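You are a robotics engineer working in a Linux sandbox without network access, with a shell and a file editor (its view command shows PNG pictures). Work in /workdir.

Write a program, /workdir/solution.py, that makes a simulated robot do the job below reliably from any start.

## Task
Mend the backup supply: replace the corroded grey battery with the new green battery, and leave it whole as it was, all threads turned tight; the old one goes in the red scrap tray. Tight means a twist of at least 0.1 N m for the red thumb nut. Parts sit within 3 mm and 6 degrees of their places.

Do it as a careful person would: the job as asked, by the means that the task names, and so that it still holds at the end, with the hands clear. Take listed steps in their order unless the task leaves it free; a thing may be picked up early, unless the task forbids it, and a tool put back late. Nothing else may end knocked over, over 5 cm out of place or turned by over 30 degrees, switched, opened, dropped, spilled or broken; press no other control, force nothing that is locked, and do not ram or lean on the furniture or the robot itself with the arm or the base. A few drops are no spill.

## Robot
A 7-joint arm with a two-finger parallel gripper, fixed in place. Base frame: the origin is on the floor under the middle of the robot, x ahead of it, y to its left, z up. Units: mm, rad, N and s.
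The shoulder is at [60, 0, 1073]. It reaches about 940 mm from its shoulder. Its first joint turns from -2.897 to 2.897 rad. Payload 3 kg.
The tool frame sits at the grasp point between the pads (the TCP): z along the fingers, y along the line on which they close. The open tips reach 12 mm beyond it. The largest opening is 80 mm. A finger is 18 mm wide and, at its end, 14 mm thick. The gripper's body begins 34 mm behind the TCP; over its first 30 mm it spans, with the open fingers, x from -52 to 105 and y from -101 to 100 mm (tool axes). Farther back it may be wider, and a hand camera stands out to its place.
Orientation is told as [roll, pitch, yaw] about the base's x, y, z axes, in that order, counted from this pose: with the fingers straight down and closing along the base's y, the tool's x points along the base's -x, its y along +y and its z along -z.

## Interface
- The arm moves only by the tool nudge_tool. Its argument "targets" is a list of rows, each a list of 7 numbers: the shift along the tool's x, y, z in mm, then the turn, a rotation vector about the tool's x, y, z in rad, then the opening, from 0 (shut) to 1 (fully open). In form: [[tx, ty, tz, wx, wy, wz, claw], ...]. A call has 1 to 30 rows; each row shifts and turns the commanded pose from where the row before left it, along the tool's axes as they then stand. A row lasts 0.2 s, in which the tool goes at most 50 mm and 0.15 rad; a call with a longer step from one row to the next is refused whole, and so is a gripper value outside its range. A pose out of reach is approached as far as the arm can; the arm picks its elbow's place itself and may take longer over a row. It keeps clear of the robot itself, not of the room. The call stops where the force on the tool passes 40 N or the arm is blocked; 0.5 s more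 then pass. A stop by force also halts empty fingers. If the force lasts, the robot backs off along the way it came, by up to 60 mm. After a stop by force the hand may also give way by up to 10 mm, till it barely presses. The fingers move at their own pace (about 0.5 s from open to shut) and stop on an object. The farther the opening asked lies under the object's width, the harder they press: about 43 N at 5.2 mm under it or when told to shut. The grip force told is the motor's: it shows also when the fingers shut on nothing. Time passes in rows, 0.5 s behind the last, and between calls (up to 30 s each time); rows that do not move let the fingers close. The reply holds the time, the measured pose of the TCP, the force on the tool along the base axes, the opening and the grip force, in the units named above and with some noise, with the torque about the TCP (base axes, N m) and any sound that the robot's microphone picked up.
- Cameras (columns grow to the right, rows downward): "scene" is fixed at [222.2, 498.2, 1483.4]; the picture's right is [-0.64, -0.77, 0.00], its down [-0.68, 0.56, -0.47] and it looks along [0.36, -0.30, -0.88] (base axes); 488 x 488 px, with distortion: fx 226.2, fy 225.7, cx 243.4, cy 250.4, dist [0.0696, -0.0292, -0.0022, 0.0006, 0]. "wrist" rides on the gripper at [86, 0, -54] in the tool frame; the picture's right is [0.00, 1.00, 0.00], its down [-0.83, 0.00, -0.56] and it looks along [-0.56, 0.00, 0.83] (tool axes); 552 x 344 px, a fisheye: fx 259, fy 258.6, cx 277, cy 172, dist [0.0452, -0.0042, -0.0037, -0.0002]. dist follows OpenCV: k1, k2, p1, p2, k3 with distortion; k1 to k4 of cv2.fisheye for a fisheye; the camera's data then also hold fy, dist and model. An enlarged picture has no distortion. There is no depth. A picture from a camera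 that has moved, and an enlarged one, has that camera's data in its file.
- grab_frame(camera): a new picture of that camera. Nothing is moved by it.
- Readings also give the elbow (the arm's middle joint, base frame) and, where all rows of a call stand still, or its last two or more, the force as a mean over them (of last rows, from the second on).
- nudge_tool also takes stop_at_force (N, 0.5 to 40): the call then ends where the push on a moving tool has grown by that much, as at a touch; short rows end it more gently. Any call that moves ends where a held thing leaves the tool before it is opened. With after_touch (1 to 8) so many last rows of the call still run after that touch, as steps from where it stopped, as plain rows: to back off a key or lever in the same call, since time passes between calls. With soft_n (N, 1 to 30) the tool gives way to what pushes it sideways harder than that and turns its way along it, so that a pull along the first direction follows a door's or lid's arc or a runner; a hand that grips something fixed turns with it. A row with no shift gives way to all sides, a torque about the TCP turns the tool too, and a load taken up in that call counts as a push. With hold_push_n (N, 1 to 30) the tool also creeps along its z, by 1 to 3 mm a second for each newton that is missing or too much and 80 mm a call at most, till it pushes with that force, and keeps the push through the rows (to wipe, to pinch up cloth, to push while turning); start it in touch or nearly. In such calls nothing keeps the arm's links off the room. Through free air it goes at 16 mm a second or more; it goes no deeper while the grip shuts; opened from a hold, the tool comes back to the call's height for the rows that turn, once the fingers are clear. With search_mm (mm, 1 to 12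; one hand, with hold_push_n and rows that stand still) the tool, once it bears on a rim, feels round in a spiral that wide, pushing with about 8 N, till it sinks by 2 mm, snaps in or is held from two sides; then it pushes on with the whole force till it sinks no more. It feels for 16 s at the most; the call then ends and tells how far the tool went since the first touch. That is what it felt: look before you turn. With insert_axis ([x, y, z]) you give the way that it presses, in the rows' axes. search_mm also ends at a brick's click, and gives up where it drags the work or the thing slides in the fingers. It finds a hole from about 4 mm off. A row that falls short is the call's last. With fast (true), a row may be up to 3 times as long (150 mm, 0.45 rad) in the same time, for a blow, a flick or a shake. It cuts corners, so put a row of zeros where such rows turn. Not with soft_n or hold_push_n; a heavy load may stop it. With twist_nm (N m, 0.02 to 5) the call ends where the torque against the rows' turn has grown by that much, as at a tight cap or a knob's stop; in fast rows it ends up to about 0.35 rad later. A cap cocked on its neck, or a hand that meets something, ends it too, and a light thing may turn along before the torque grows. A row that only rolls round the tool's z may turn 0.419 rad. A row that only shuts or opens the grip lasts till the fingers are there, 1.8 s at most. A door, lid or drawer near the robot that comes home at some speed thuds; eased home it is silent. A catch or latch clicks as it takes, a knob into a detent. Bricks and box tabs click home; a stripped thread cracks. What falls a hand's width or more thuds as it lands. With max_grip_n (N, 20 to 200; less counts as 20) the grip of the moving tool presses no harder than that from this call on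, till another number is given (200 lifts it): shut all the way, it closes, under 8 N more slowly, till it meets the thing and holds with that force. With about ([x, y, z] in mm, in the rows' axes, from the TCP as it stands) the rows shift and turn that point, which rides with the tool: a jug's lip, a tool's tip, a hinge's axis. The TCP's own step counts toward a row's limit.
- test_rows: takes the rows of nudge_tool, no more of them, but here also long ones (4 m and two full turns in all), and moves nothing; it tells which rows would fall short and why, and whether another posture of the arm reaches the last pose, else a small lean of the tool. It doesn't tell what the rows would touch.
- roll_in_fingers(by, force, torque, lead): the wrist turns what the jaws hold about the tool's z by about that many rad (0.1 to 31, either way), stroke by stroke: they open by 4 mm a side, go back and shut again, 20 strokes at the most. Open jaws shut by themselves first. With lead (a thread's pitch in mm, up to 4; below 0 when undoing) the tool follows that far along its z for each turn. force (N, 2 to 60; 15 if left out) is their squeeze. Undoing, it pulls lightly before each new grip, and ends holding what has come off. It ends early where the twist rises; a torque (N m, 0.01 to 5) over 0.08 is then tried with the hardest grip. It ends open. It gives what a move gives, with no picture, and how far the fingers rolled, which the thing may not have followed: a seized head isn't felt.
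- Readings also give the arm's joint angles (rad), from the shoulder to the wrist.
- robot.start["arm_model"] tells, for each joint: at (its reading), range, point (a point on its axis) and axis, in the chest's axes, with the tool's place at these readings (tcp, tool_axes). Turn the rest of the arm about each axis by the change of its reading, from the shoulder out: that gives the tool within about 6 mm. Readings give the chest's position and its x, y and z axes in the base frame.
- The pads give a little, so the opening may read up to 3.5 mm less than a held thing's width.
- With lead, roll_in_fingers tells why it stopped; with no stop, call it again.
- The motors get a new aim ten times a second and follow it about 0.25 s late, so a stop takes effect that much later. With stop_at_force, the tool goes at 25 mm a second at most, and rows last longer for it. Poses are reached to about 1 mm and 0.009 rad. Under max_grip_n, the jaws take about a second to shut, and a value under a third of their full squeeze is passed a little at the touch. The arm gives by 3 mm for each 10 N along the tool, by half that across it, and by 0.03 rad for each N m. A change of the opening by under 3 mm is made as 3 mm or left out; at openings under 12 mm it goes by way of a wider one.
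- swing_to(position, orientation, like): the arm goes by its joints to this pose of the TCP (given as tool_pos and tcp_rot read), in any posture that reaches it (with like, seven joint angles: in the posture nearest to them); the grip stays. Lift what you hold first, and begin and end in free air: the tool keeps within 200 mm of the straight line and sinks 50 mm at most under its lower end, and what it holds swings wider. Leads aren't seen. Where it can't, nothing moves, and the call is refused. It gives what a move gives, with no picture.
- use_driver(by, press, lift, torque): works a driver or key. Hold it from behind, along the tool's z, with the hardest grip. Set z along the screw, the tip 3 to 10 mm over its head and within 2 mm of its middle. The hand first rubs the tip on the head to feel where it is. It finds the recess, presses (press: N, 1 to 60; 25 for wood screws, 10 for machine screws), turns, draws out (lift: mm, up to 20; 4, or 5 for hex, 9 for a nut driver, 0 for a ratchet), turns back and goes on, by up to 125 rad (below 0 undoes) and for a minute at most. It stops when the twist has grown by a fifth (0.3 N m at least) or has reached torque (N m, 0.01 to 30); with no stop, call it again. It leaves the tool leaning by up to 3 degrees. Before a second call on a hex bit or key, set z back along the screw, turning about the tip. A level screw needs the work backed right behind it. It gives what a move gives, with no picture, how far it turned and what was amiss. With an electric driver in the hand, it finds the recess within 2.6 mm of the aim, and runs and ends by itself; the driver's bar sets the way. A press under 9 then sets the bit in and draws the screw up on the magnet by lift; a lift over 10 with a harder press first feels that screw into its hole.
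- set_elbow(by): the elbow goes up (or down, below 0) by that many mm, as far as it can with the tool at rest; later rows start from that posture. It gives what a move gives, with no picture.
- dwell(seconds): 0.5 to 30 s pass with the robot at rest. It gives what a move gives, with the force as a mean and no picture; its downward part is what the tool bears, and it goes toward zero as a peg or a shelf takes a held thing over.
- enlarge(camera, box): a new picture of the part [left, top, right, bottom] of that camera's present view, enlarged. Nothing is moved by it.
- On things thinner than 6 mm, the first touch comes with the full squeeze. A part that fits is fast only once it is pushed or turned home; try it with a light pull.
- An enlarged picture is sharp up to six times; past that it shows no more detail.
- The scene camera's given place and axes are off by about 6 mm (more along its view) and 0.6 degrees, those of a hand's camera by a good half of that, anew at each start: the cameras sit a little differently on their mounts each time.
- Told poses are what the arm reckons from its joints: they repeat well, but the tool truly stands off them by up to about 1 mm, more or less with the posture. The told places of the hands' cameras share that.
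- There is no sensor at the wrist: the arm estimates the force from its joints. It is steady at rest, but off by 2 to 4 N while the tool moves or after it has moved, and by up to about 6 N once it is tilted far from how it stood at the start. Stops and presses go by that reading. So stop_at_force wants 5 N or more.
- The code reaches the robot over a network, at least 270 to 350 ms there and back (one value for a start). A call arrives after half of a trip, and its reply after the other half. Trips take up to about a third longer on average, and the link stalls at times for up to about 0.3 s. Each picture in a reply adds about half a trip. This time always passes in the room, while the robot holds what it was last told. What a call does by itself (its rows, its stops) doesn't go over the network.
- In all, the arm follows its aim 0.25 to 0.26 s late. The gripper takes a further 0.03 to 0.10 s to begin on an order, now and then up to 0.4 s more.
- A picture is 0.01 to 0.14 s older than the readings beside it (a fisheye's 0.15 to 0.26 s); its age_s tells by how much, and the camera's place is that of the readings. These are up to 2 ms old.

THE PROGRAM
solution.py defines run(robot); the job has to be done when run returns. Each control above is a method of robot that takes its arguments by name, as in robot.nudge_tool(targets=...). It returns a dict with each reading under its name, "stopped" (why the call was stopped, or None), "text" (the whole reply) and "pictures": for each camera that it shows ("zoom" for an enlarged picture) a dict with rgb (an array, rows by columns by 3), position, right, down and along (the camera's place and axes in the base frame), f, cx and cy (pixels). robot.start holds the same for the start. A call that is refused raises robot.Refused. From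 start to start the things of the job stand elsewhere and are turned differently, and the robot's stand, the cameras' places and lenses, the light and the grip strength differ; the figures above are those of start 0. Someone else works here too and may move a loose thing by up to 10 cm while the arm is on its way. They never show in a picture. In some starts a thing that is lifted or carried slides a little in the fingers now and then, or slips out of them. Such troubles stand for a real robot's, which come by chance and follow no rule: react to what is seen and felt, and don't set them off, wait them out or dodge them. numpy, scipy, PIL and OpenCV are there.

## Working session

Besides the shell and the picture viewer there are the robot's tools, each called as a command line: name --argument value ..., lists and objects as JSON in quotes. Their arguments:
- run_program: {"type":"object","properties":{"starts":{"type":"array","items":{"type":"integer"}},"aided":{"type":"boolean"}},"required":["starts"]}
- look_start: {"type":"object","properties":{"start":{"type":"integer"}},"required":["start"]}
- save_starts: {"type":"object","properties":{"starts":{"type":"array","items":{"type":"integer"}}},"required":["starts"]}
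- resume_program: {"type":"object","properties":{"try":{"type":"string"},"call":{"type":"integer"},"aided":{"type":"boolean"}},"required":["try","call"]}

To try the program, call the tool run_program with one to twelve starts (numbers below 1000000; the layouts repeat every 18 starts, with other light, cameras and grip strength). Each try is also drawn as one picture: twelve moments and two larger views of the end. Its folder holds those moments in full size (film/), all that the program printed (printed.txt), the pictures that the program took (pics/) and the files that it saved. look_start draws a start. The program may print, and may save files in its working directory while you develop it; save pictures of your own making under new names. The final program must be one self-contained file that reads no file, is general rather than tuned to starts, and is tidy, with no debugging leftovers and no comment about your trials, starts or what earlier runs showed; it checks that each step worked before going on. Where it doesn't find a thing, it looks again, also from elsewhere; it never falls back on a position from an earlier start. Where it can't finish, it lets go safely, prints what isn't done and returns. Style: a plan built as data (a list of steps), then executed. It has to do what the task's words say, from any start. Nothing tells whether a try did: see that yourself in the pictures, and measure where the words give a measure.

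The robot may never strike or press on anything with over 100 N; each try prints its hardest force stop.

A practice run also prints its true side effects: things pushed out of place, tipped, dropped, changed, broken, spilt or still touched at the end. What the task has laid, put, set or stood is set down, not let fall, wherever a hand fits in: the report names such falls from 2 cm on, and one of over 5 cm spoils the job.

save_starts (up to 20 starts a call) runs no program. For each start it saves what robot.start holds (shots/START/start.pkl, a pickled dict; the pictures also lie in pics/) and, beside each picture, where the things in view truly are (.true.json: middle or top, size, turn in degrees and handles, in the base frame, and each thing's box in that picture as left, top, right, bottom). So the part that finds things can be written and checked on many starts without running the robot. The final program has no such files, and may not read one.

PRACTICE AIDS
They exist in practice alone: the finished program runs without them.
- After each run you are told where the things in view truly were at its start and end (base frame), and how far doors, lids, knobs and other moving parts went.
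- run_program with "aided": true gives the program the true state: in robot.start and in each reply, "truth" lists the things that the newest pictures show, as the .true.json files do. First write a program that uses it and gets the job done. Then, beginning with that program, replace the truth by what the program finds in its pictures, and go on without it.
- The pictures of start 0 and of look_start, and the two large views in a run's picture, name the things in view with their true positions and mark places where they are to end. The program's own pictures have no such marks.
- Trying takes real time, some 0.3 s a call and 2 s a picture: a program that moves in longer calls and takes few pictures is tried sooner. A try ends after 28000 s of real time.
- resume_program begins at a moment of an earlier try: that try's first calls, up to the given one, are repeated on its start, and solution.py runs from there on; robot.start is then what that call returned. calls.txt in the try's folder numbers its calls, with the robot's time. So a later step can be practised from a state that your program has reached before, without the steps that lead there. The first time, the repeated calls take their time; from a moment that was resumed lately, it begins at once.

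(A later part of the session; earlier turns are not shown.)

```bash
cd /workdir; cat > dev/p1_geometry.py <<'EOF'
"""Replace the battery of the backup supply.

The parts are known by their shapes and colours. Each is found by matching its model to the
pictures, measured again just before it is touched, and measured once more in the fingers.
Poses are 4x4 matrices in the base frame; units are mm, rad and N.
"""
import itertools

import cv2
import numpy as np
from scipy import ndimage
from scipy.spatial import ConvexHull
from scipy.spatial.transform import Rotation

BENCH = 740.0


# ---------------------------------------------------------------- geometry

def frame(position=(0, 0, 0), rotvec=(0, 0, 0)):
    pose = np.eye(4)
    pose[:3, :3] = Rotation.from_rotvec(rotvec).as_matrix()
    pose[:3, 3] = position
    return pose


def shift(x=0.0, y=0.0, z=0.0):
    return frame((x, y, z))


def standing(x, y, yaw, z=BENCH):
    return frame((x, y, z), (0, 0, yaw))


def inverse(pose):
    return np.linalg.inv(pose)


def carry(pose, points):
    return np.asarray(points, float) @ pose[:3, :3].T + pose[:3, 3]


def rotvec_of(pose):
    return Rotation.from_matrix(pose[:3, :3]).as_rotvec()


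def heading(pose):
    return np.arctan2(pose[1, 0], pose[0, 0])


def tilt_of(pose):
    return np.arccos(np.clip(pose[2, 2], -1, 1))


def wrap(angle):
    return (angle + np.pi) % (2 * np.pi) - np.pi


def unit(vectors):
    return vectors / (np.linalg.norm(vectors, axis=-1, keepdims=True) + 1e-12)


def apart(a, b):
    """Distance and angle between two poses."""
    return np.linalg.norm(a[:3, 3] - b[:3, 3]), np.linalg.norm(rotvec_of(inverse(a) @ b))


# ---------------------------------------------------------------- models of the parts

TABLE, DARK, GREY, WHITE, RED, GREEN, YELLOW, BLUE, UNKNOWN = range(9)


class Solid:
    """A convex piece of one colour, with points sampled along its edges."""

    def __init__(self, corners, colour, traced=True):
        self.corners = np.array(corners, float)
        self.colour = colour
        self.planes = np.unique(np.round(ConvexHull(self.corners).equations, 5) + 0.0, axis=0)
        on_plane = np.abs(self.corners @ self.planes[:, :3].T + self.planes[:, 3]) < 0.01
        samples = [np.zeros((0, 12))]
        for a, b in itertools.combinations(range(len(self.planes) if traced else 0), 2):
            ends = self.corners[on_plane[:, a] & on_plane[:, b]]
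            if len(ends) != 2 or np.linalg.norm(ends[1] - ends[0]) < 0.8:
                continue
            count = int(np.ceil(np.linalg.norm(ends[1] - ends[0]) / 1.5))
            points = ends[0] + np.outer((np.arange(count) + 0.5) / count, ends[1] - ends[0])
            sides = np.r_[unit(ends[1] - ends[0]), self.planes[a, :3], self.planes[b, :3]]
            samples.append(np.c_[points, np.tile(sides, (count, 1))])
        self.edges = np.vstack(samples)

    def hit(self, origin, rays):
        """Distance along each ray to the solid (inf on a miss) and the normal there."""
        slope = rays @ self.planes[:, :3].T
        slope[np.abs(slope) < 1e-9] = 1e-9
        t = -(origin @ self.planes[:, :3].T + self.planes[:, 3]) / slope
        entry = np.where(slope < 0, t, -np.inf)
        near, far = entry.max(1), np.where(slope > 0, t, np.inf).min(1)
        return np.where((near < far) & (near > 0), near, np.inf), self.planes[entry.argmax(1), :3]


def box(x, y, z, colour, bevel=0.0, traced=True):
    """A box between the given bounds; the bevel takes off its upper edges."""
    corners = list(itertools.product(x, y, (z[0], z[1] - bevel)))
    if bevel:
        corners += itertools.product((x[0] + bevel, x[1] - bevel), (y[0] + bevel, y[1] - bevel), z[1:])
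    return Solid(corners, colour, traced)


def patch(x, y, z, colour, rounding=0.0):
    """A flat mark on a level face."""
    outline = list(itertools.product(x, y))
    if rounding:
        angles = (np.arange(16) + 0.5) * np.pi / 8
        outline = [((x[1] - rounding if np.cos(a) > 0 else x[0] + rounding) + 1.02 * rounding * np.cos(a),
                    (y[1] - rounding if np.sin(a) > 0 else y[0] + rounding) + 1.02 * rounding * np.sin(a))
                   for a in angles]
    return Solid([(*p, h) for p in outline for h in (z - 0.3, z + 0.1)], colour)


def lathe(x, profile, colour, sides=20):
    """A body of revolution about an upright axis at (x, 0), from (radius, height) pairs."""
    angles = np.arange(sides) * 2 * np.pi / sides
    return Solid([(x + r * np.cos(a), r * np.sin(a), z) for r, z in profile for a in angles], colour)


def battery_shape(lid, case):
    return [box((-48.5, 48.5), (-21.5, 21.5), (46, 52), lid, bevel=0.5),
            box((-48, 48), (-21, 21), (0, 46), case),
            patch((-2, 42), (-9, 9), 52, WHITE),
            patch((-42, -22), (-18.5, -3.5), 52, RED),
            patch((-42, -22), (3.5, 18.5), 52, BLUE),
            box((-37, -27), (-13.5, -8.5), (52, 52.6), GREY, traced=False),
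            box((-37, -27), (8.5, 13.5), (52, 52.6), GREY, traced=False),
            box((-35, 35), (-21.1, -21), (7, 39), UNKNOWN, traced=False)]


SHAPES = {
    "supply": [box((-120, 120), (-62.5, 62.5), (0, 48), DARK),
               patch((68, 102), (-43, -9), 48, WHITE, rounding=10),
               patch((68, 102), (9, 43), 48, WHITE, rounding=10),
               box((-80, -64), (-37, -27), (48, 55), RED),
               box((-80, -64), (27, 37), (48, 55), BLUE),
               lathe(27, [(5, 48), (5, 92)], GREY),
               lathe(27, [(3, 92), (3, 101.5), (1.8, 103)], GREY, sides=12)],
    "cover": [box((-75, 75), (-51, 51), (0, 47), GREY),
              box((-25, 25), (-8, 8), (47, 65), GREY, bevel=2),
              lathe(57, [(3.5, 46.8), (3.5, 47.1)], DARK, sides=12)],
    "nut": [lathe(0, [(8, 0), (9, 1), (9, 13.5), (7.3, 15)], RED)],
    "link": [box((-9, 9), (-40, 40), (26, 41), YELLOW, bevel=2),
             box((-8, 8), (-38, -26), (7, 26), YELLOW),
             box((-8, 8), (26, 38), (7, 26), YELLOW),
             box((-5, 5), (-35, -29), (0, 7), UNKNOWN, traced=False),
             box((-5, 5), (29, 35), (0, 7), UNKNOWN, traced=False)],
    "old battery": battery_shape(GREY, DARK),
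    "new battery": battery_shape(GREEN, DARK),
    "tray": [box((-65, 65), (-80, 80), (0, 4), RED),
             box((-65, -61), (-80, 80), (4, 25), RED), box((61, 65), (-80, 80), (4, 25), RED),
             box((-65, 65), (-80, -76), (4, 25), RED), box((-65, 65), (76, 80), (4, 25), RED)],
}

SEATS = {"cover": shift(-30, 0, 48), "nut": shift(27, 0, 95), "link": shift(-72, 0, 48),
         "old battery": shift(-40, 0, 20), "new battery": shift(-40, 0, 20)}
EOF
cat > dev/tools.py <<'EOF'
import pickle, json, glob, sys, os
import numpy as np, cv2
def load(path): return pickle.load(open(path if path.endswith('.pkl') else path+'.pkl','rb'))
def save(name, im): cv2.imwrite('/workdir/pics/'+name+'.png', im[...,::-1])
def grid(ims, cols):
    H=max(i.shape[0] for i in ims); W=max(i.shape[1] for i in ims)
    out=np.zeros((H*((len(ims)+cols-1)//cols),W*cols,3),np.uint8)
    for k,i in enumerate(ims): out[k//cols*H:k//cols*H+i.shape[0], k%cols*W:k%cols*W+i.shape[1]]=i
    return out
EOF
cat > dev/p2_vision.py <<'EOF'


# ---------------------------------------------------------------- pictures

PAINT = np.array([[130, 160, 135], [52, 52, 54], [125, 127, 130], [205, 205, 195], [150, 38, 36],
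                  [38, 120, 58], [180, 140, 25], [48, 85, 150], [110, 110, 110]], float)


class View:
    """A picture with its camera. `mount` corrects the told camera pose, in the camera's axes."""

    def __init__(self, picture, mount=None):
        self.told = np.eye(4)
        axes = np.array([picture["right"], picture["down"], picture["along"]], float).T
        self.told[:3, :3] = Rotation.from_matrix(axes).as_matrix()
        self.told[:3, 3] = picture["position"]
        self.remount(np.eye(4) if mount is None else mount)
        self.focal = np.array([picture["f"], picture.get("fy", picture["f"])], float)
        self.centre = np.array([picture["cx"], picture["cy"]], float)
        self.fisheye = picture.get("model") == "fisheye"
        self.dist = np.array(picture.get("dist", np.zeros(5)), float)
        self.raw = np.asarray(picture["rgb"], np.float32)
        self.height, self.width = self.raw.shape[:2]
        self.rgb = cv2.GaussianBlur(self.raw, (0, 0), 0.6)

    def remount(self, mount):
        self.pose = self.told @ mount
        self.eye = self.pose[:3, 3]

    def distort(self, xy):
        r2 = np.minimum((xy ** 2).sum(-1, keepdims=True), 100.0 if self.fisheye else 3.0)
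        if self.fisheye:
            radius = np.linalg.norm(xy, axis=-1, keepdims=True) + 1e-9
            theta = np.arctan(radius)
            return xy / radius * theta * np.polyval(np.r_[self.dist[3::-1], 1], theta ** 2)
        k1, k2, p1, p2, k3 = self.dist
        x, y = xy[..., :1], xy[..., 1:]
        skew = np.concatenate([2 * p1 * x * y + p2 * (r2 + 2 * x * x), p1 * (r2 + 2 * y * y) + 2 * p2 * x * y], -1)
        return xy * (1 + r2 * (k1 + r2 * (k2 + r2 * k3))) + skew

    def project(self, points):
        local = (points - self.eye) @ self.pose[:3, :3]
        xy = np.clip(local[..., :2] / np.maximum(local[..., 2:], 1e-3), -8, 8)
        return np.where(local[..., 2:] > 1, self.distort(xy) * self.focal + self.centre, -1000.0)

    def rays(self, pixels):
        goal = (np.asarray(pixels, float) - self.centre) / self.focal
        if self.fisheye:
            radius = np.linalg.norm(goal, axis=-1, keepdims=True) + 1e-9
            theta = radius
            for _ in range(6):
                theta = radius / np.polyval(np.r_[self.dist[3::-1], 1], np.minimum(theta, 1.5) ** 2)
            local = np.concatenate([goal / radius * np.sin(theta), np.cos(theta)], -1)
        else:
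            xy = goal
            for _ in range(12):
                xy = xy + 0.8 * (goal - self.distort(xy))
            local = np.concatenate([xy, np.ones_like(xy[..., :1])], -1)
        return unit(local) @ self.pose[:3, :3].T

    def inside(self, pixels, margin=2):
        ok = ((pixels >= margin) & (pixels <= np.array([self.width, self.height]) - 1 - margin)).all(-1)
        if self.fisheye:
            ok &= np.linalg.norm(pixels - self.centre, axis=-1) < 0.5 * self.width - margin
        return ok

    def sample(self, pixels):
        flat = pixels.reshape(len(pixels), -1, 2).astype(np.float32)
        colours = cv2.remap(self.rgb, flat, None, cv2.INTER_LINEAR, borderMode=cv2.BORDER_REPLICATE)
        return colours.reshape(*pixels.shape[:-1], 3)


def cast(origin, rays, bodies):
    """Trace rays through (solids, pose) bodies to the bench: depth, colour, upward normal, body."""
    depth = np.where(rays[:, 2] < -1e-3, (BENCH - origin[..., 2]) / np.minimum(rays[:, 2], -1e-3), 1e5)
    colour = np.where(depth < 1e5, TABLE, UNKNOWN)
    upward, owner = np.ones(len(rays)), np.full(len(rays), -1)
    for index, (solids, pose) in enumerate(bodies):
        start, along = carry(inverse(pose), origin), rays @ pose[:3, :3]
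        for solid in solids:
            t, normal = solid.hit(start, along)
            nearer = t < depth
            depth[nearer], colour[nearer], owner[nearer] = t[nearer], solid.colour, index
            upward[nearer] = normal[nearer] @ pose[2, :3]
    return depth, colour, upward, owner


# ---------------------------------------------------------------- measuring by edges

class Outline:
    """The edges of a body that a view should show, and where the picture has them."""

    def __init__(self, view, solids, pose, others):
        self.view = view
        edges = np.vstack([solid.edges for solid in solids])
        toward = carry(inverse(pose), view.eye) - edges[:, :3]
        front_a, front_b = (toward * edges[:, 6:9]).sum(1) > 0, (toward * edges[:, 9:]).sum(1) > 0
        sharp = (edges[:, 6:9] * edges[:, 9:]).sum(1) < 0.5
        edges = edges[(front_a != front_b) | (front_a & front_b & sharp)]
        points = carry(pose, edges[:, :3])
        pixels = view.project(points)
        _, spaced = np.unique(np.floor(pixels / 2.5), axis=0, return_index=True)
        keep = spaced[view.inside(pixels[spaced], 4)]
        edges, points, pixels = edges[keep], points[keep], pixels[keep]
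        tangent = unit(view.project(points + 0.2 * edges[:, 3:6] @ pose[:3, :3].T) - pixels)
        normal = tangent[:, ::-1] * [1, -1]
        rays = np.vstack([unit(points - view.eye), view.rays(pixels - 2 * normal), view.rays(pixels + 2 * normal)])
        depth, colour, upward, owner = (a.reshape(3, -1) for a in cast(view.eye, rays, [(solids, pose)] + others))
        distance = np.linalg.norm(points - view.eye, axis=1)
        shade = PAINT[colour] * (0.62 + 0.38 * np.clip(upward, 0, 1))[..., None]
        step = shade[2] - shade[1]
        hidden = (depth[0] < distance - 0.6) | ((owner[1:] > 0) & (depth[1:] < distance - 3)).any(0)
        keep = ~hidden & (np.linalg.norm(step, axis=1) > 6) & (colour[1:] != UNKNOWN).all(0)
        self.points, self.normal, self.step = edges[keep, :3], normal[keep], step[keep]
        self.scale = view.focal[0] / distance[keep]

    def search(self, pose, reach):
        """Look along each edge's normal, `reach` mm either way, for the expected change of colour."""
        self.pixels = self.view.project(carry(pose, self.points))
        self.found = np.zeros(len(self.points), bool)
        if not len(self.points):
            return
        span = np.clip(reach * self.scale, 2.0, 20.0)[:, None]
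        offsets = np.arange(-span.max() - 1, span.max() + 1.01, 0.5)
        line = self.pixels[:, None] + offsets[:, None] * self.normal[:, None]
        side = self.normal[:, None, ::-1] * [1, -1]
        profile = sum(self.view.sample(line + k * side) for k in (-1, 0, 1)) / 3
        change = profile[:, 2:] - profile[:, :-2]
        offsets, size = offsets[1:-1], np.linalg.norm(change, axis=2)
        agrees = (change * unit(self.step)[:, None]).sum(2) > 0.3 * size
        peak = (size > np.roll(size, 1, 1)) & (size >= np.roll(size, -1, 1)) & (np.abs(offsets) < span)
        enough = 0.3 * np.linalg.norm(self.step, axis=1, keepdims=True)
        merit = peak * agrees * (size > 3.5) * np.minimum(size, enough + 4) * np.exp(-(offsets / span) ** 2)
        rows, best = np.arange(len(size)), np.clip(merit.argmax(1), 1, size.shape[1] - 2)
        a, b, c = (size[rows, best + k] for k in (-1, 0, 1))
        offset = offsets[best] + 0.25 * np.clip((a - c) / np.minimum(a - 2 * b + c, -1e-6), -1, 1)
        self.pixels = self.pixels + offset[:, None] * self.normal
        self.found = merit.max(1) > 0
        self.weight = self.found * np.clip(b / 15, 0.2, 1)

    def misses(self, pose):
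        return ((self.view.project(carry(pose, self.points)) - self.pixels) * self.normal).sum(1)

    def support(self, pose):
        """The share of the expected edges that lie where the pose puts them."""
        return float(np.mean(self.found & (np.abs(self.misses(pose)) < 1.0))) if len(self.points) else 0.0


def solve(misses, weight, start, sigma, width):
    """Robust least squares, with a normal prior of the given sigma about zero."""
    x = start.copy()
    for _ in range(3):
        r = misses(x)
        slope = np.array([(misses(x + 1e-3 * d) - r) / 1e-3 for d in np.diag(sigma)]).T
        w = 0.5 * weight / (1 + (r / width) ** 2) ** 2
        normal = slope.T @ (slope * w[:, None]) + np.eye(len(x))
        x -= sigma * np.linalg.solve(normal, slope.T @ (w * r) + x / sigma)
    return x


def fit(view, solids, pose, others, sigma, reach=4.0):
    """Refine a pose on a picture; `sigma` is its freedom along and about the body's axes."""
    x, sigma = np.zeros(6), np.array(sigma, float)

    def moved(x):
        return pose @ frame(x[:3], x[3:])

    for share in (1.0, 1.0, 0.5, 0.25, 0.0):
        outline = Outline(view, solids, moved(x), others)
        outline.search(moved(x), share * reach)
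        if outline.found.sum() < 12:
            return pose, 0.0
        width = max(0.8, 0.7 * share * reach * np.median(outline.scale))
        x = solve(lambda x: outline.misses(moved(x)), outline.weight, x, sigma, width)
    return moved(x), outline.support(moved(x))
EOF
cat > dev/lib.py <<'EOF'
import glob as _g
for _f in sorted(_g.glob('/workdir/dev/p[0-9]_*.py')): exec(compile(open(_f).read(), _f, 'exec'))
exec(open('/workdir/dev/tools.py').read())
def overlay(view, bodies, k=2, which=None, rot=True):
    im = cv2.resize(np.clip(view.raw,0,255).astype(np.uint8), None, fx=k, fy=k, interpolation=cv2.INTER_CUBIC)
    for i,(s,p) in enumerate(bodies):
        if which is not None and i not in which: continue
        o = Outline(view, s, p, bodies[:i]+bodies[i+1:]); px = view.project(carry(p,o.points)); o.search(p,0)
        good = o.found & (np.abs(o.misses(p))<1) if len(px) else []
        for q,g in zip(px,good):
            x,y = np.round((q+0.5)*k-0.5).astype(int); im[y,x] = (0,255,255) if g else (255,0,255); im[y,min(x+1,im.shape[1]-1)] = im[y,x]
    return np.ascontiguousarray(im[::-1,::-1]) if rot else im
def rectify(view, pose, xr, yr, k=6, tick=5):
    xs=np.arange(xr[0],xr[1],1/k); ys=np.arange(yr[1],yr[0],-1/k)
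    P=np.stack([*np.meshgrid(xs,ys),np.zeros((len(ys),len(xs)))],-1)
    im=cv2.remap(view.raw, view.project(carry(pose,P)).astype(np.float32), None, cv2.INTER_CUBIC)
    im=(255*(np.clip(im,0,255)/255)**0.75).astype(np.uint8)
    for x in range(int(np.ceil(xr[0]/tick))*tick,xr[1],tick):
        c=int(round((x-xr[0])*k)); im[::4,c]=(255,255,0)
        if x%(2*tick)==0: cv2.putText(im,str(x),(c+1,10),0,0.35,(0,255,255),1)
    for y in range(int(np.ceil(yr[0]/tick))*tick+tick,yr[1],tick):
        c=int(round((yr[1]-y)*k)); im[c,::4]=(255,255,0)
        if y%(2*tick)==0: cv2.putText(im,str(y),(1,c-1),0,0.35,(0,255,255),1)
    return im
EOF
cat > dev/t1.py <<'EOF'
exec(open('/workdir/dev/lib.py').read())
R='/workdir/runs/'
S=SHAPES
sup0=standing(469,353.6,np.radians(-54.7))
items=[('007_start4/stud',['cover']),('007_start4/m2',['cover']),('007_start4/in0',['link','old battery']),('009_start4/o1',['old battery']),('009_start4/w0',[]),('009_start4/w1',[]),('009_start4/o0',['old battery'])]
views=[View(load(R+n)) for n,_ in items]
x=np.zeros(9); sigma=np.array([4,4,4,.008,.008,.008,3,3,.03])
mount=lambda x: frame(x[:3],x[3:6]); sp=lambda x: sup0@frame((x[6],x[7],0),(0,0,x[8]))
for reach in (6,6,4,2,1,0,0):
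    outs=[]
    for v,(n,parts) in zip(views,items):
        v.remount(mount(x))
        o=Outline(v,S['supply'][:3],sp(x),[(S[p],sp(x)@SEATS[p]) for p in parts]+[(S['supply'][3:],sp(x))]); o.search(sp(x),reach); outs.append(o)
    def m(x):
        for v in views: v.remount(mount(x))
        return np.concatenate([o.misses(sp(x)) for o in outs])
    x=solve(m,np.concatenate([o.weight for o in outs]),x,sigma,max(.8,reach)); m(x)
    print(np.round(x,4),[round(o.support(sp(x)),2) for o in outs])
pickle.dump((mount(x),sp(x)),open('/workdir/dev/cal4.pkl','wb'))
save('a',grid([overlay(views[i],[(S['supply'],sp(x))]+[(S[p],sp(x)@SEATS[p]) for p in items[i][1]]) [:,150:1000] for i in (0,2,3,4)],2))
EOF
python3 dev/t1.py
```

```text
[ 4.27880e+00 -1.32281e+01  2.01720e+00 -5.52000e-02 -8.60000e-03
 -8.90000e-03 -1.79900e-01 -8.56000e-01 -7.20000e-03] [0.22, 0.39, 0.21, 0.55, 0.28, 0.58, 0.24]
[ 1.70390e+00 -1.48323e+01  2.28010e+00 -6.26000e-02  1.02000e-02
 -1.64000e-02 -2.62500e-01 -1.12930e+00 -6.60000e-03] [0.29, 0.31, 0.36, 0.63, 0.32, 0.64, 0.32]
[ 1.20400e+00 -1.40672e+01  2.13190e+00 -6.00000e-02  1.46000e-02
 -1.53000e-02 -5.09100e-01 -1.32640e+00 -9.20000e-03] [0.31, 0.34, 0.41, 0.64, 0.37, 0.64, 0.34]
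[ 1.48390e+00 -1.33431e+01  2.14350e+00 -5.73000e-02  1.30000e-02
 -1.04000e-02 -6.05400e-01 -1.50270e+00 -1.33000e-02] [0.35, 0.33, 0.44, 0.63, 0.37, 0.67, 0.33]
[ 1.64050e+00 -1.16508e+01  2.52260e+00 -5.06000e-02  1.06000e-02
 -6.10000e-03 -6.36500e-01 -1.40190e+00 -1.49000e-02] [0.35, 0.35, 0.43, 0.65, 0.35, 0.69, 0.36]
[ 1.4969e+00 -8.9203e+00  3.4744e+00 -3.9700e-02  9.4000e-03 -6.4000e-03
 -5.1810e-01 -9.8400e-01 -1.1200e-02] [0.35, 0.33, 0.41, 0.67, 0.34, 0.71, 0.38]
[ 1.3797e+00 -7.4396e+00  4.0259e+00 -3.3900e-02  9.5000e-03 -7.0000e-03
 -5.1210e-01 -8.0160e-01 -8.1000e-03] [0.32, 0.42, 0.42, 0.69, 0.34, 0.73, 0.36]
```

View /workdir/pics/a.png

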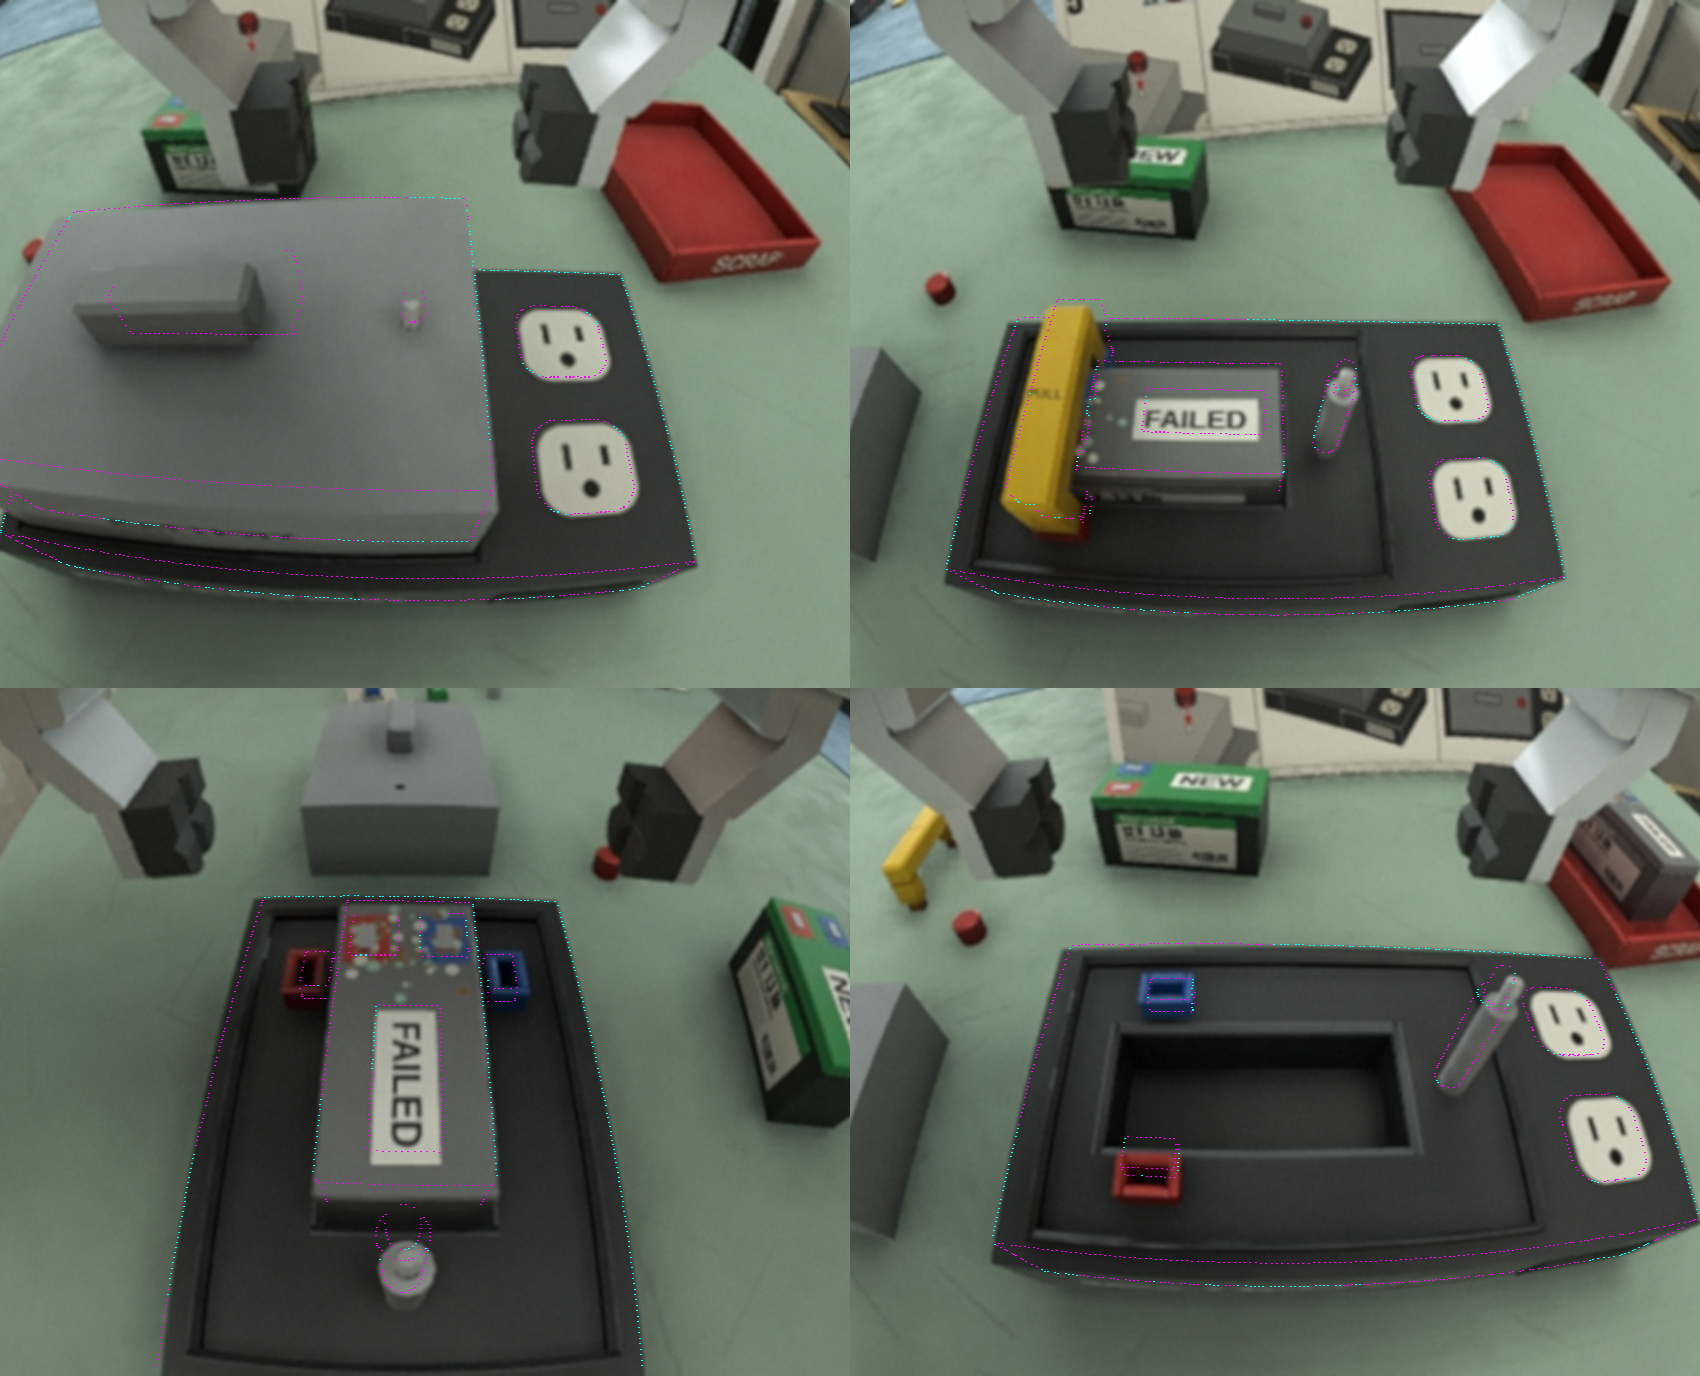

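```bash
cd /workdir; cat > dev/t2.py <<'EOF'
exec(open('/workdir/dev/lib.py').read())
np.set_printoptions(suppress=True,precision=4,linewidth=150)
R='/workdir/runs/'
S=SHAPES
sup0=standing(469,353.6,np.radians(-54.6))
cov=[box((-75,75),(-51,51),(0,47),GREY)]
bat=S['old battery'][:1]
items=[('007_start4/stud',cov,'cover'),('007_start4/m2',cov,'cover'),('003_start4/sup_w',cov,'cover'),('009_start4/o1',bat,'old battery'),('009_start4/o0',bat,'old battery'),('007_start4/in0',bat,'old battery')]
views=[View(load(R+n[0])) for n in items]
x=np.zeros(9); sigma=np.array([3,3,3,.004,.004,.004,1,1,.01])
mount=lambda x: frame(x[:3],x[3:6]); sp=lambda x: sup0@frame((x[6],x[7],0),(0,0,x[8]))
for reach in (5,4,2,1,0,0):
    outs=[]
    for v,(n,sol,seat) in zip(views,items):
        v.remount(mount(x))
        o=Outline(v,sol,sp(x)@SEATS[seat],[(S['supply'][:1],sp(x))]); o.search(sp(x)@SEATS[seat],reach); 
        o.weight*= o.points[:,2]>46.5; outs.append(o)
    def m(x):
        for v in views: v.remount(mount(x))
        return np.concatenate([o.misses(sp(x)@SEATS[i[2]]) for o,i in zip(outs,items)])
    x=solve(m,np.concatenate([o.weight for o in outs]),x,sigma,max(.8,reach)); m(x)
    print(np.round(x,4),[round(o.support(sp(x)@SEATS[i[2]]),2) for o,i in zip(outs,items)])
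pickle.dump((mount(x),sp(x)),open('/workdir/dev/cal4.pkl','wb'))
V=lambda n: View(load(R+n),mount(x))
save('a',grid([rectify(V('009_start4/w0'),sp(x)@shift(z=48),(-128,128),(-70,70),k=6),rectify(V('009_start4/w1'),sp(x)@shift(z=48),(-128,128),(-70,70),k=6)],1))
EOF
python3 dev/t2.py
```

```text
[ 2.9445  0.8095  9.0032 -0.0023 -0.004  -0.0043 -0.627  -0.5902  0.0007] [0.48, 0.26, 0.31, 0.8, 0.55, 0.55]
[ 2.9701  0.7199  9.067  -0.0028 -0.0041 -0.0044 -0.6468 -0.5972  0.001 ] [0.81, 0.63, 0.83, 0.83, 0.63, 0.56]
[ 2.9222  0.6203  9.0477 -0.0034 -0.0039 -0.0037 -0.6309 -0.6046  0.0005] [0.81, 0.63, 0.83, 0.82, 0.63, 0.57]
[ 2.8699  0.6171  9.0381 -0.0034 -0.0036 -0.0036 -0.624  -0.6022  0.0006] [0.81, 0.63, 0.83, 0.83, 0.63, 0.58]
[ 2.8784  0.5883  9.0267 -0.0036 -0.0037 -0.0034 -0.6192 -0.6075  0.0006] [0.81, 0.63, 0.82, 0.82, 0.63, 0.59]
[ 2.8755  0.5956  9.0228 -0.0035 -0.0036 -0.0035 -0.6147 -0.6107  0.0006] [0.81, 0.63, 0.82, 0.83, 0.63, 0.58]
```

View /workdir/pics/a.png

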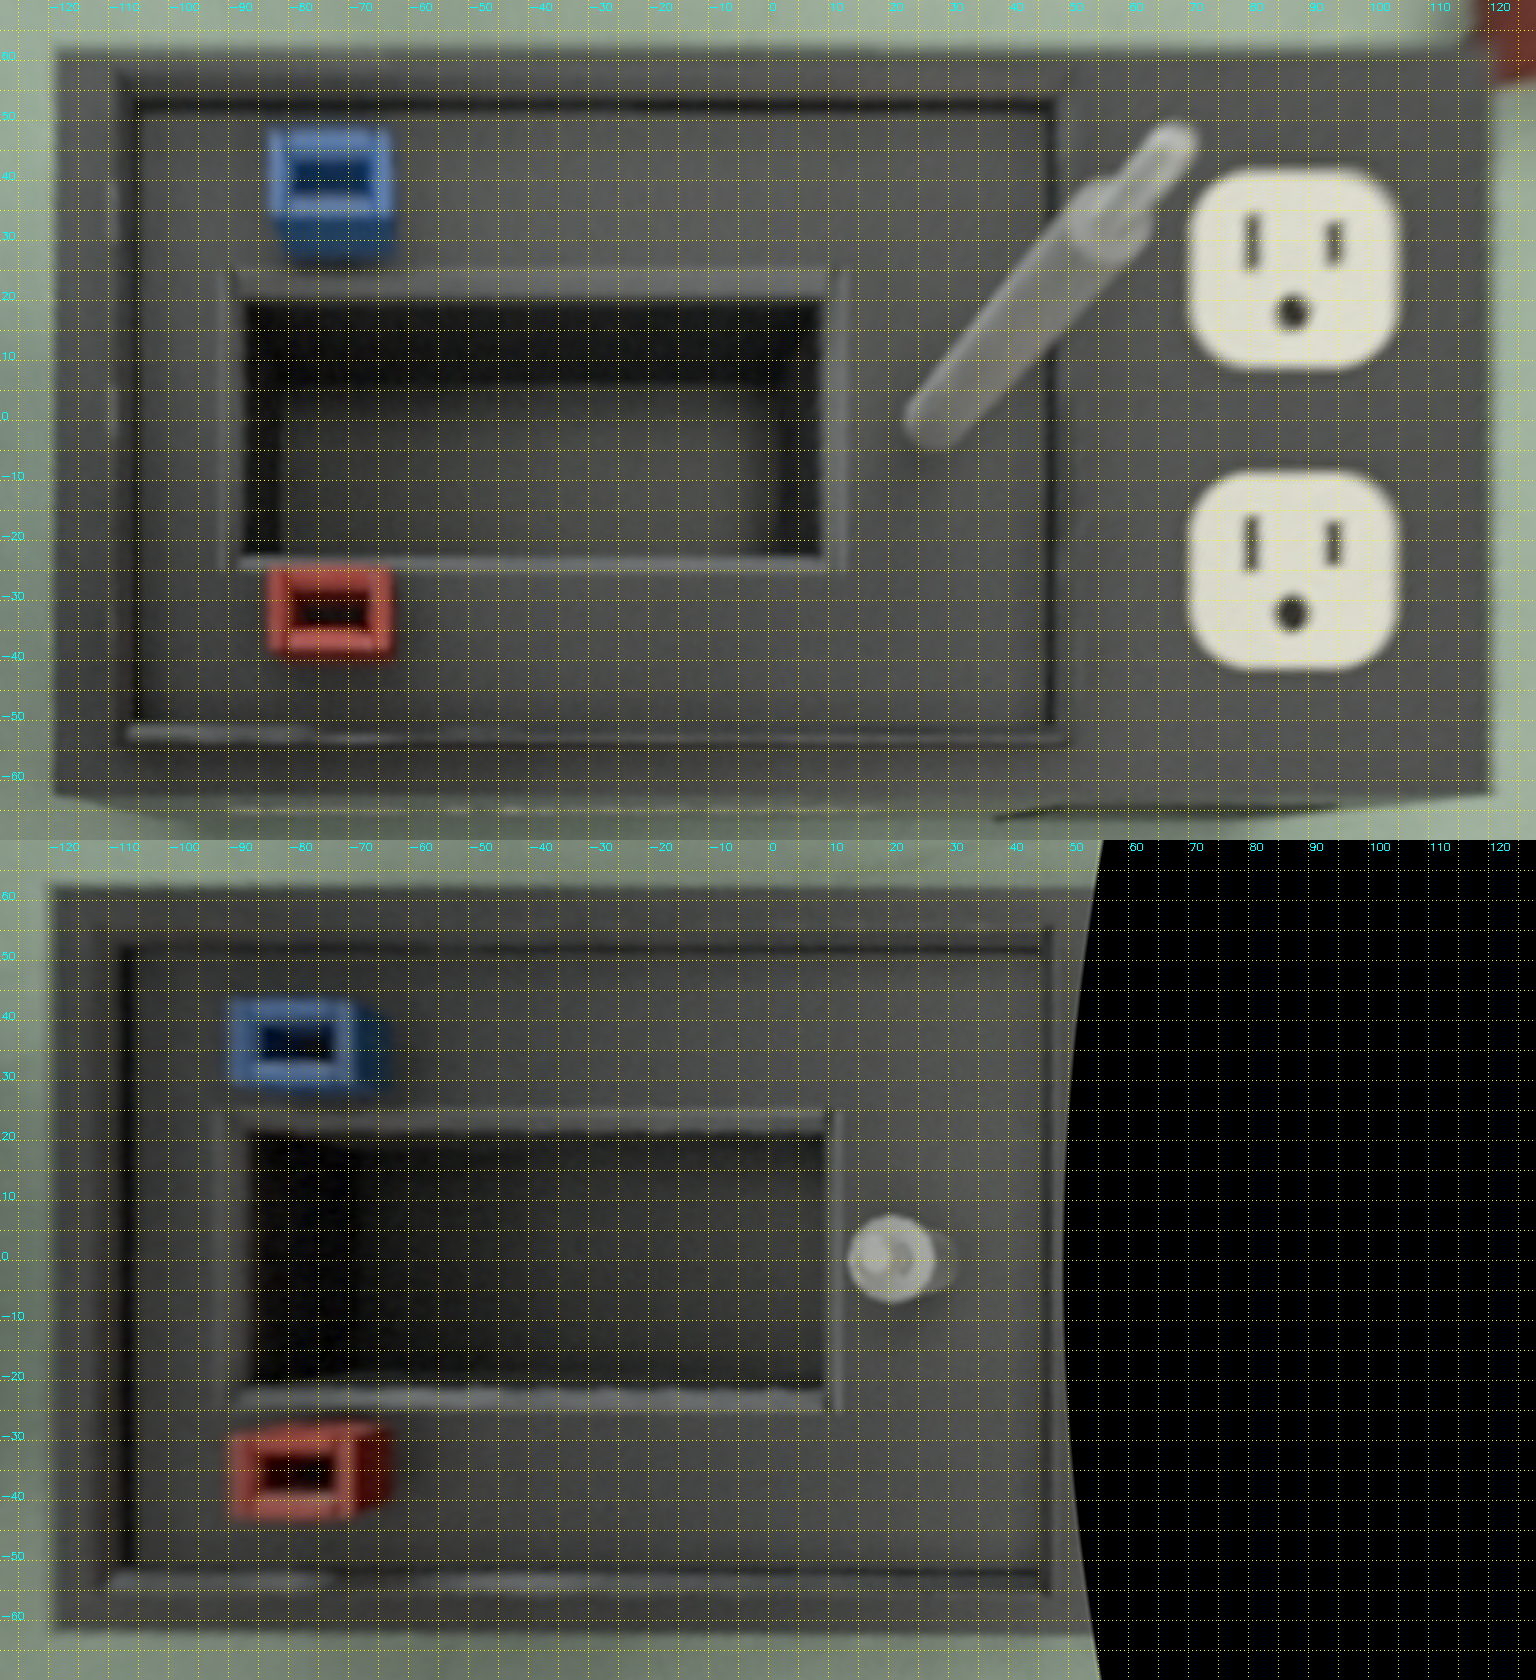

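```bash
cd /workdir; cat > dev/t3.py <<'EOF'
exec(open('/workdir/dev/lib.py').read())
R='/workdir/runs/'
M,sp=load('/workdir/dev/cal4.pkl')
V=lambda n: View(load(R+n),M)
bat=standing(578,532,np.radians(-64))
link=standing(470,670,np.radians(-54.5))
side=lambda P,x: P@shift(x=x)@frame(rotvec=(0,0,np.pi/2))@frame(rotvec=(np.pi/2,0,0))
ims=[rectify(V('003_start4/sup_z'),sp@SEATS['cover']@shift(z=65),(-50,30),(-20,20),k=9),
rectify(V('007_start4/m2'),sp@SEATS['cover']@shift(z=47),(-10,70),(-20,20),k=9),
rectify(V('003_start4/bat_z'),bat@shift(z=52),(-52,52),(-26,26),k=7),
rectify(V('003_start4/bat_z'),bat@shift(y=-21)@frame(rotvec=(np.pi/2,0,0)),(-52,52),(-2,55),k=7),
rectify(V('009_start4/k1_z'),side(link,9),(-46,46),(-4,46),k=8),
rectify(V('010_start4/n5'),link@shift(y=-39)@frame(rotvec=(np.pi/2,0,0)),(-46,46),(-4,46),k=8),
rectify(V('009_start4/o0_z'),sp@SEATS['old battery']@shift(z=52),(-52,52),(-26,26),k=7),
rectify(V('009_start4/o5'),standing(750,283,np.radians(45))@shift(z=25),(-88,88),(-70,0),k=4),
]
save('a',grid(ims,2))
EOF
python3 dev/t3.py
```

```text
(no output)
```

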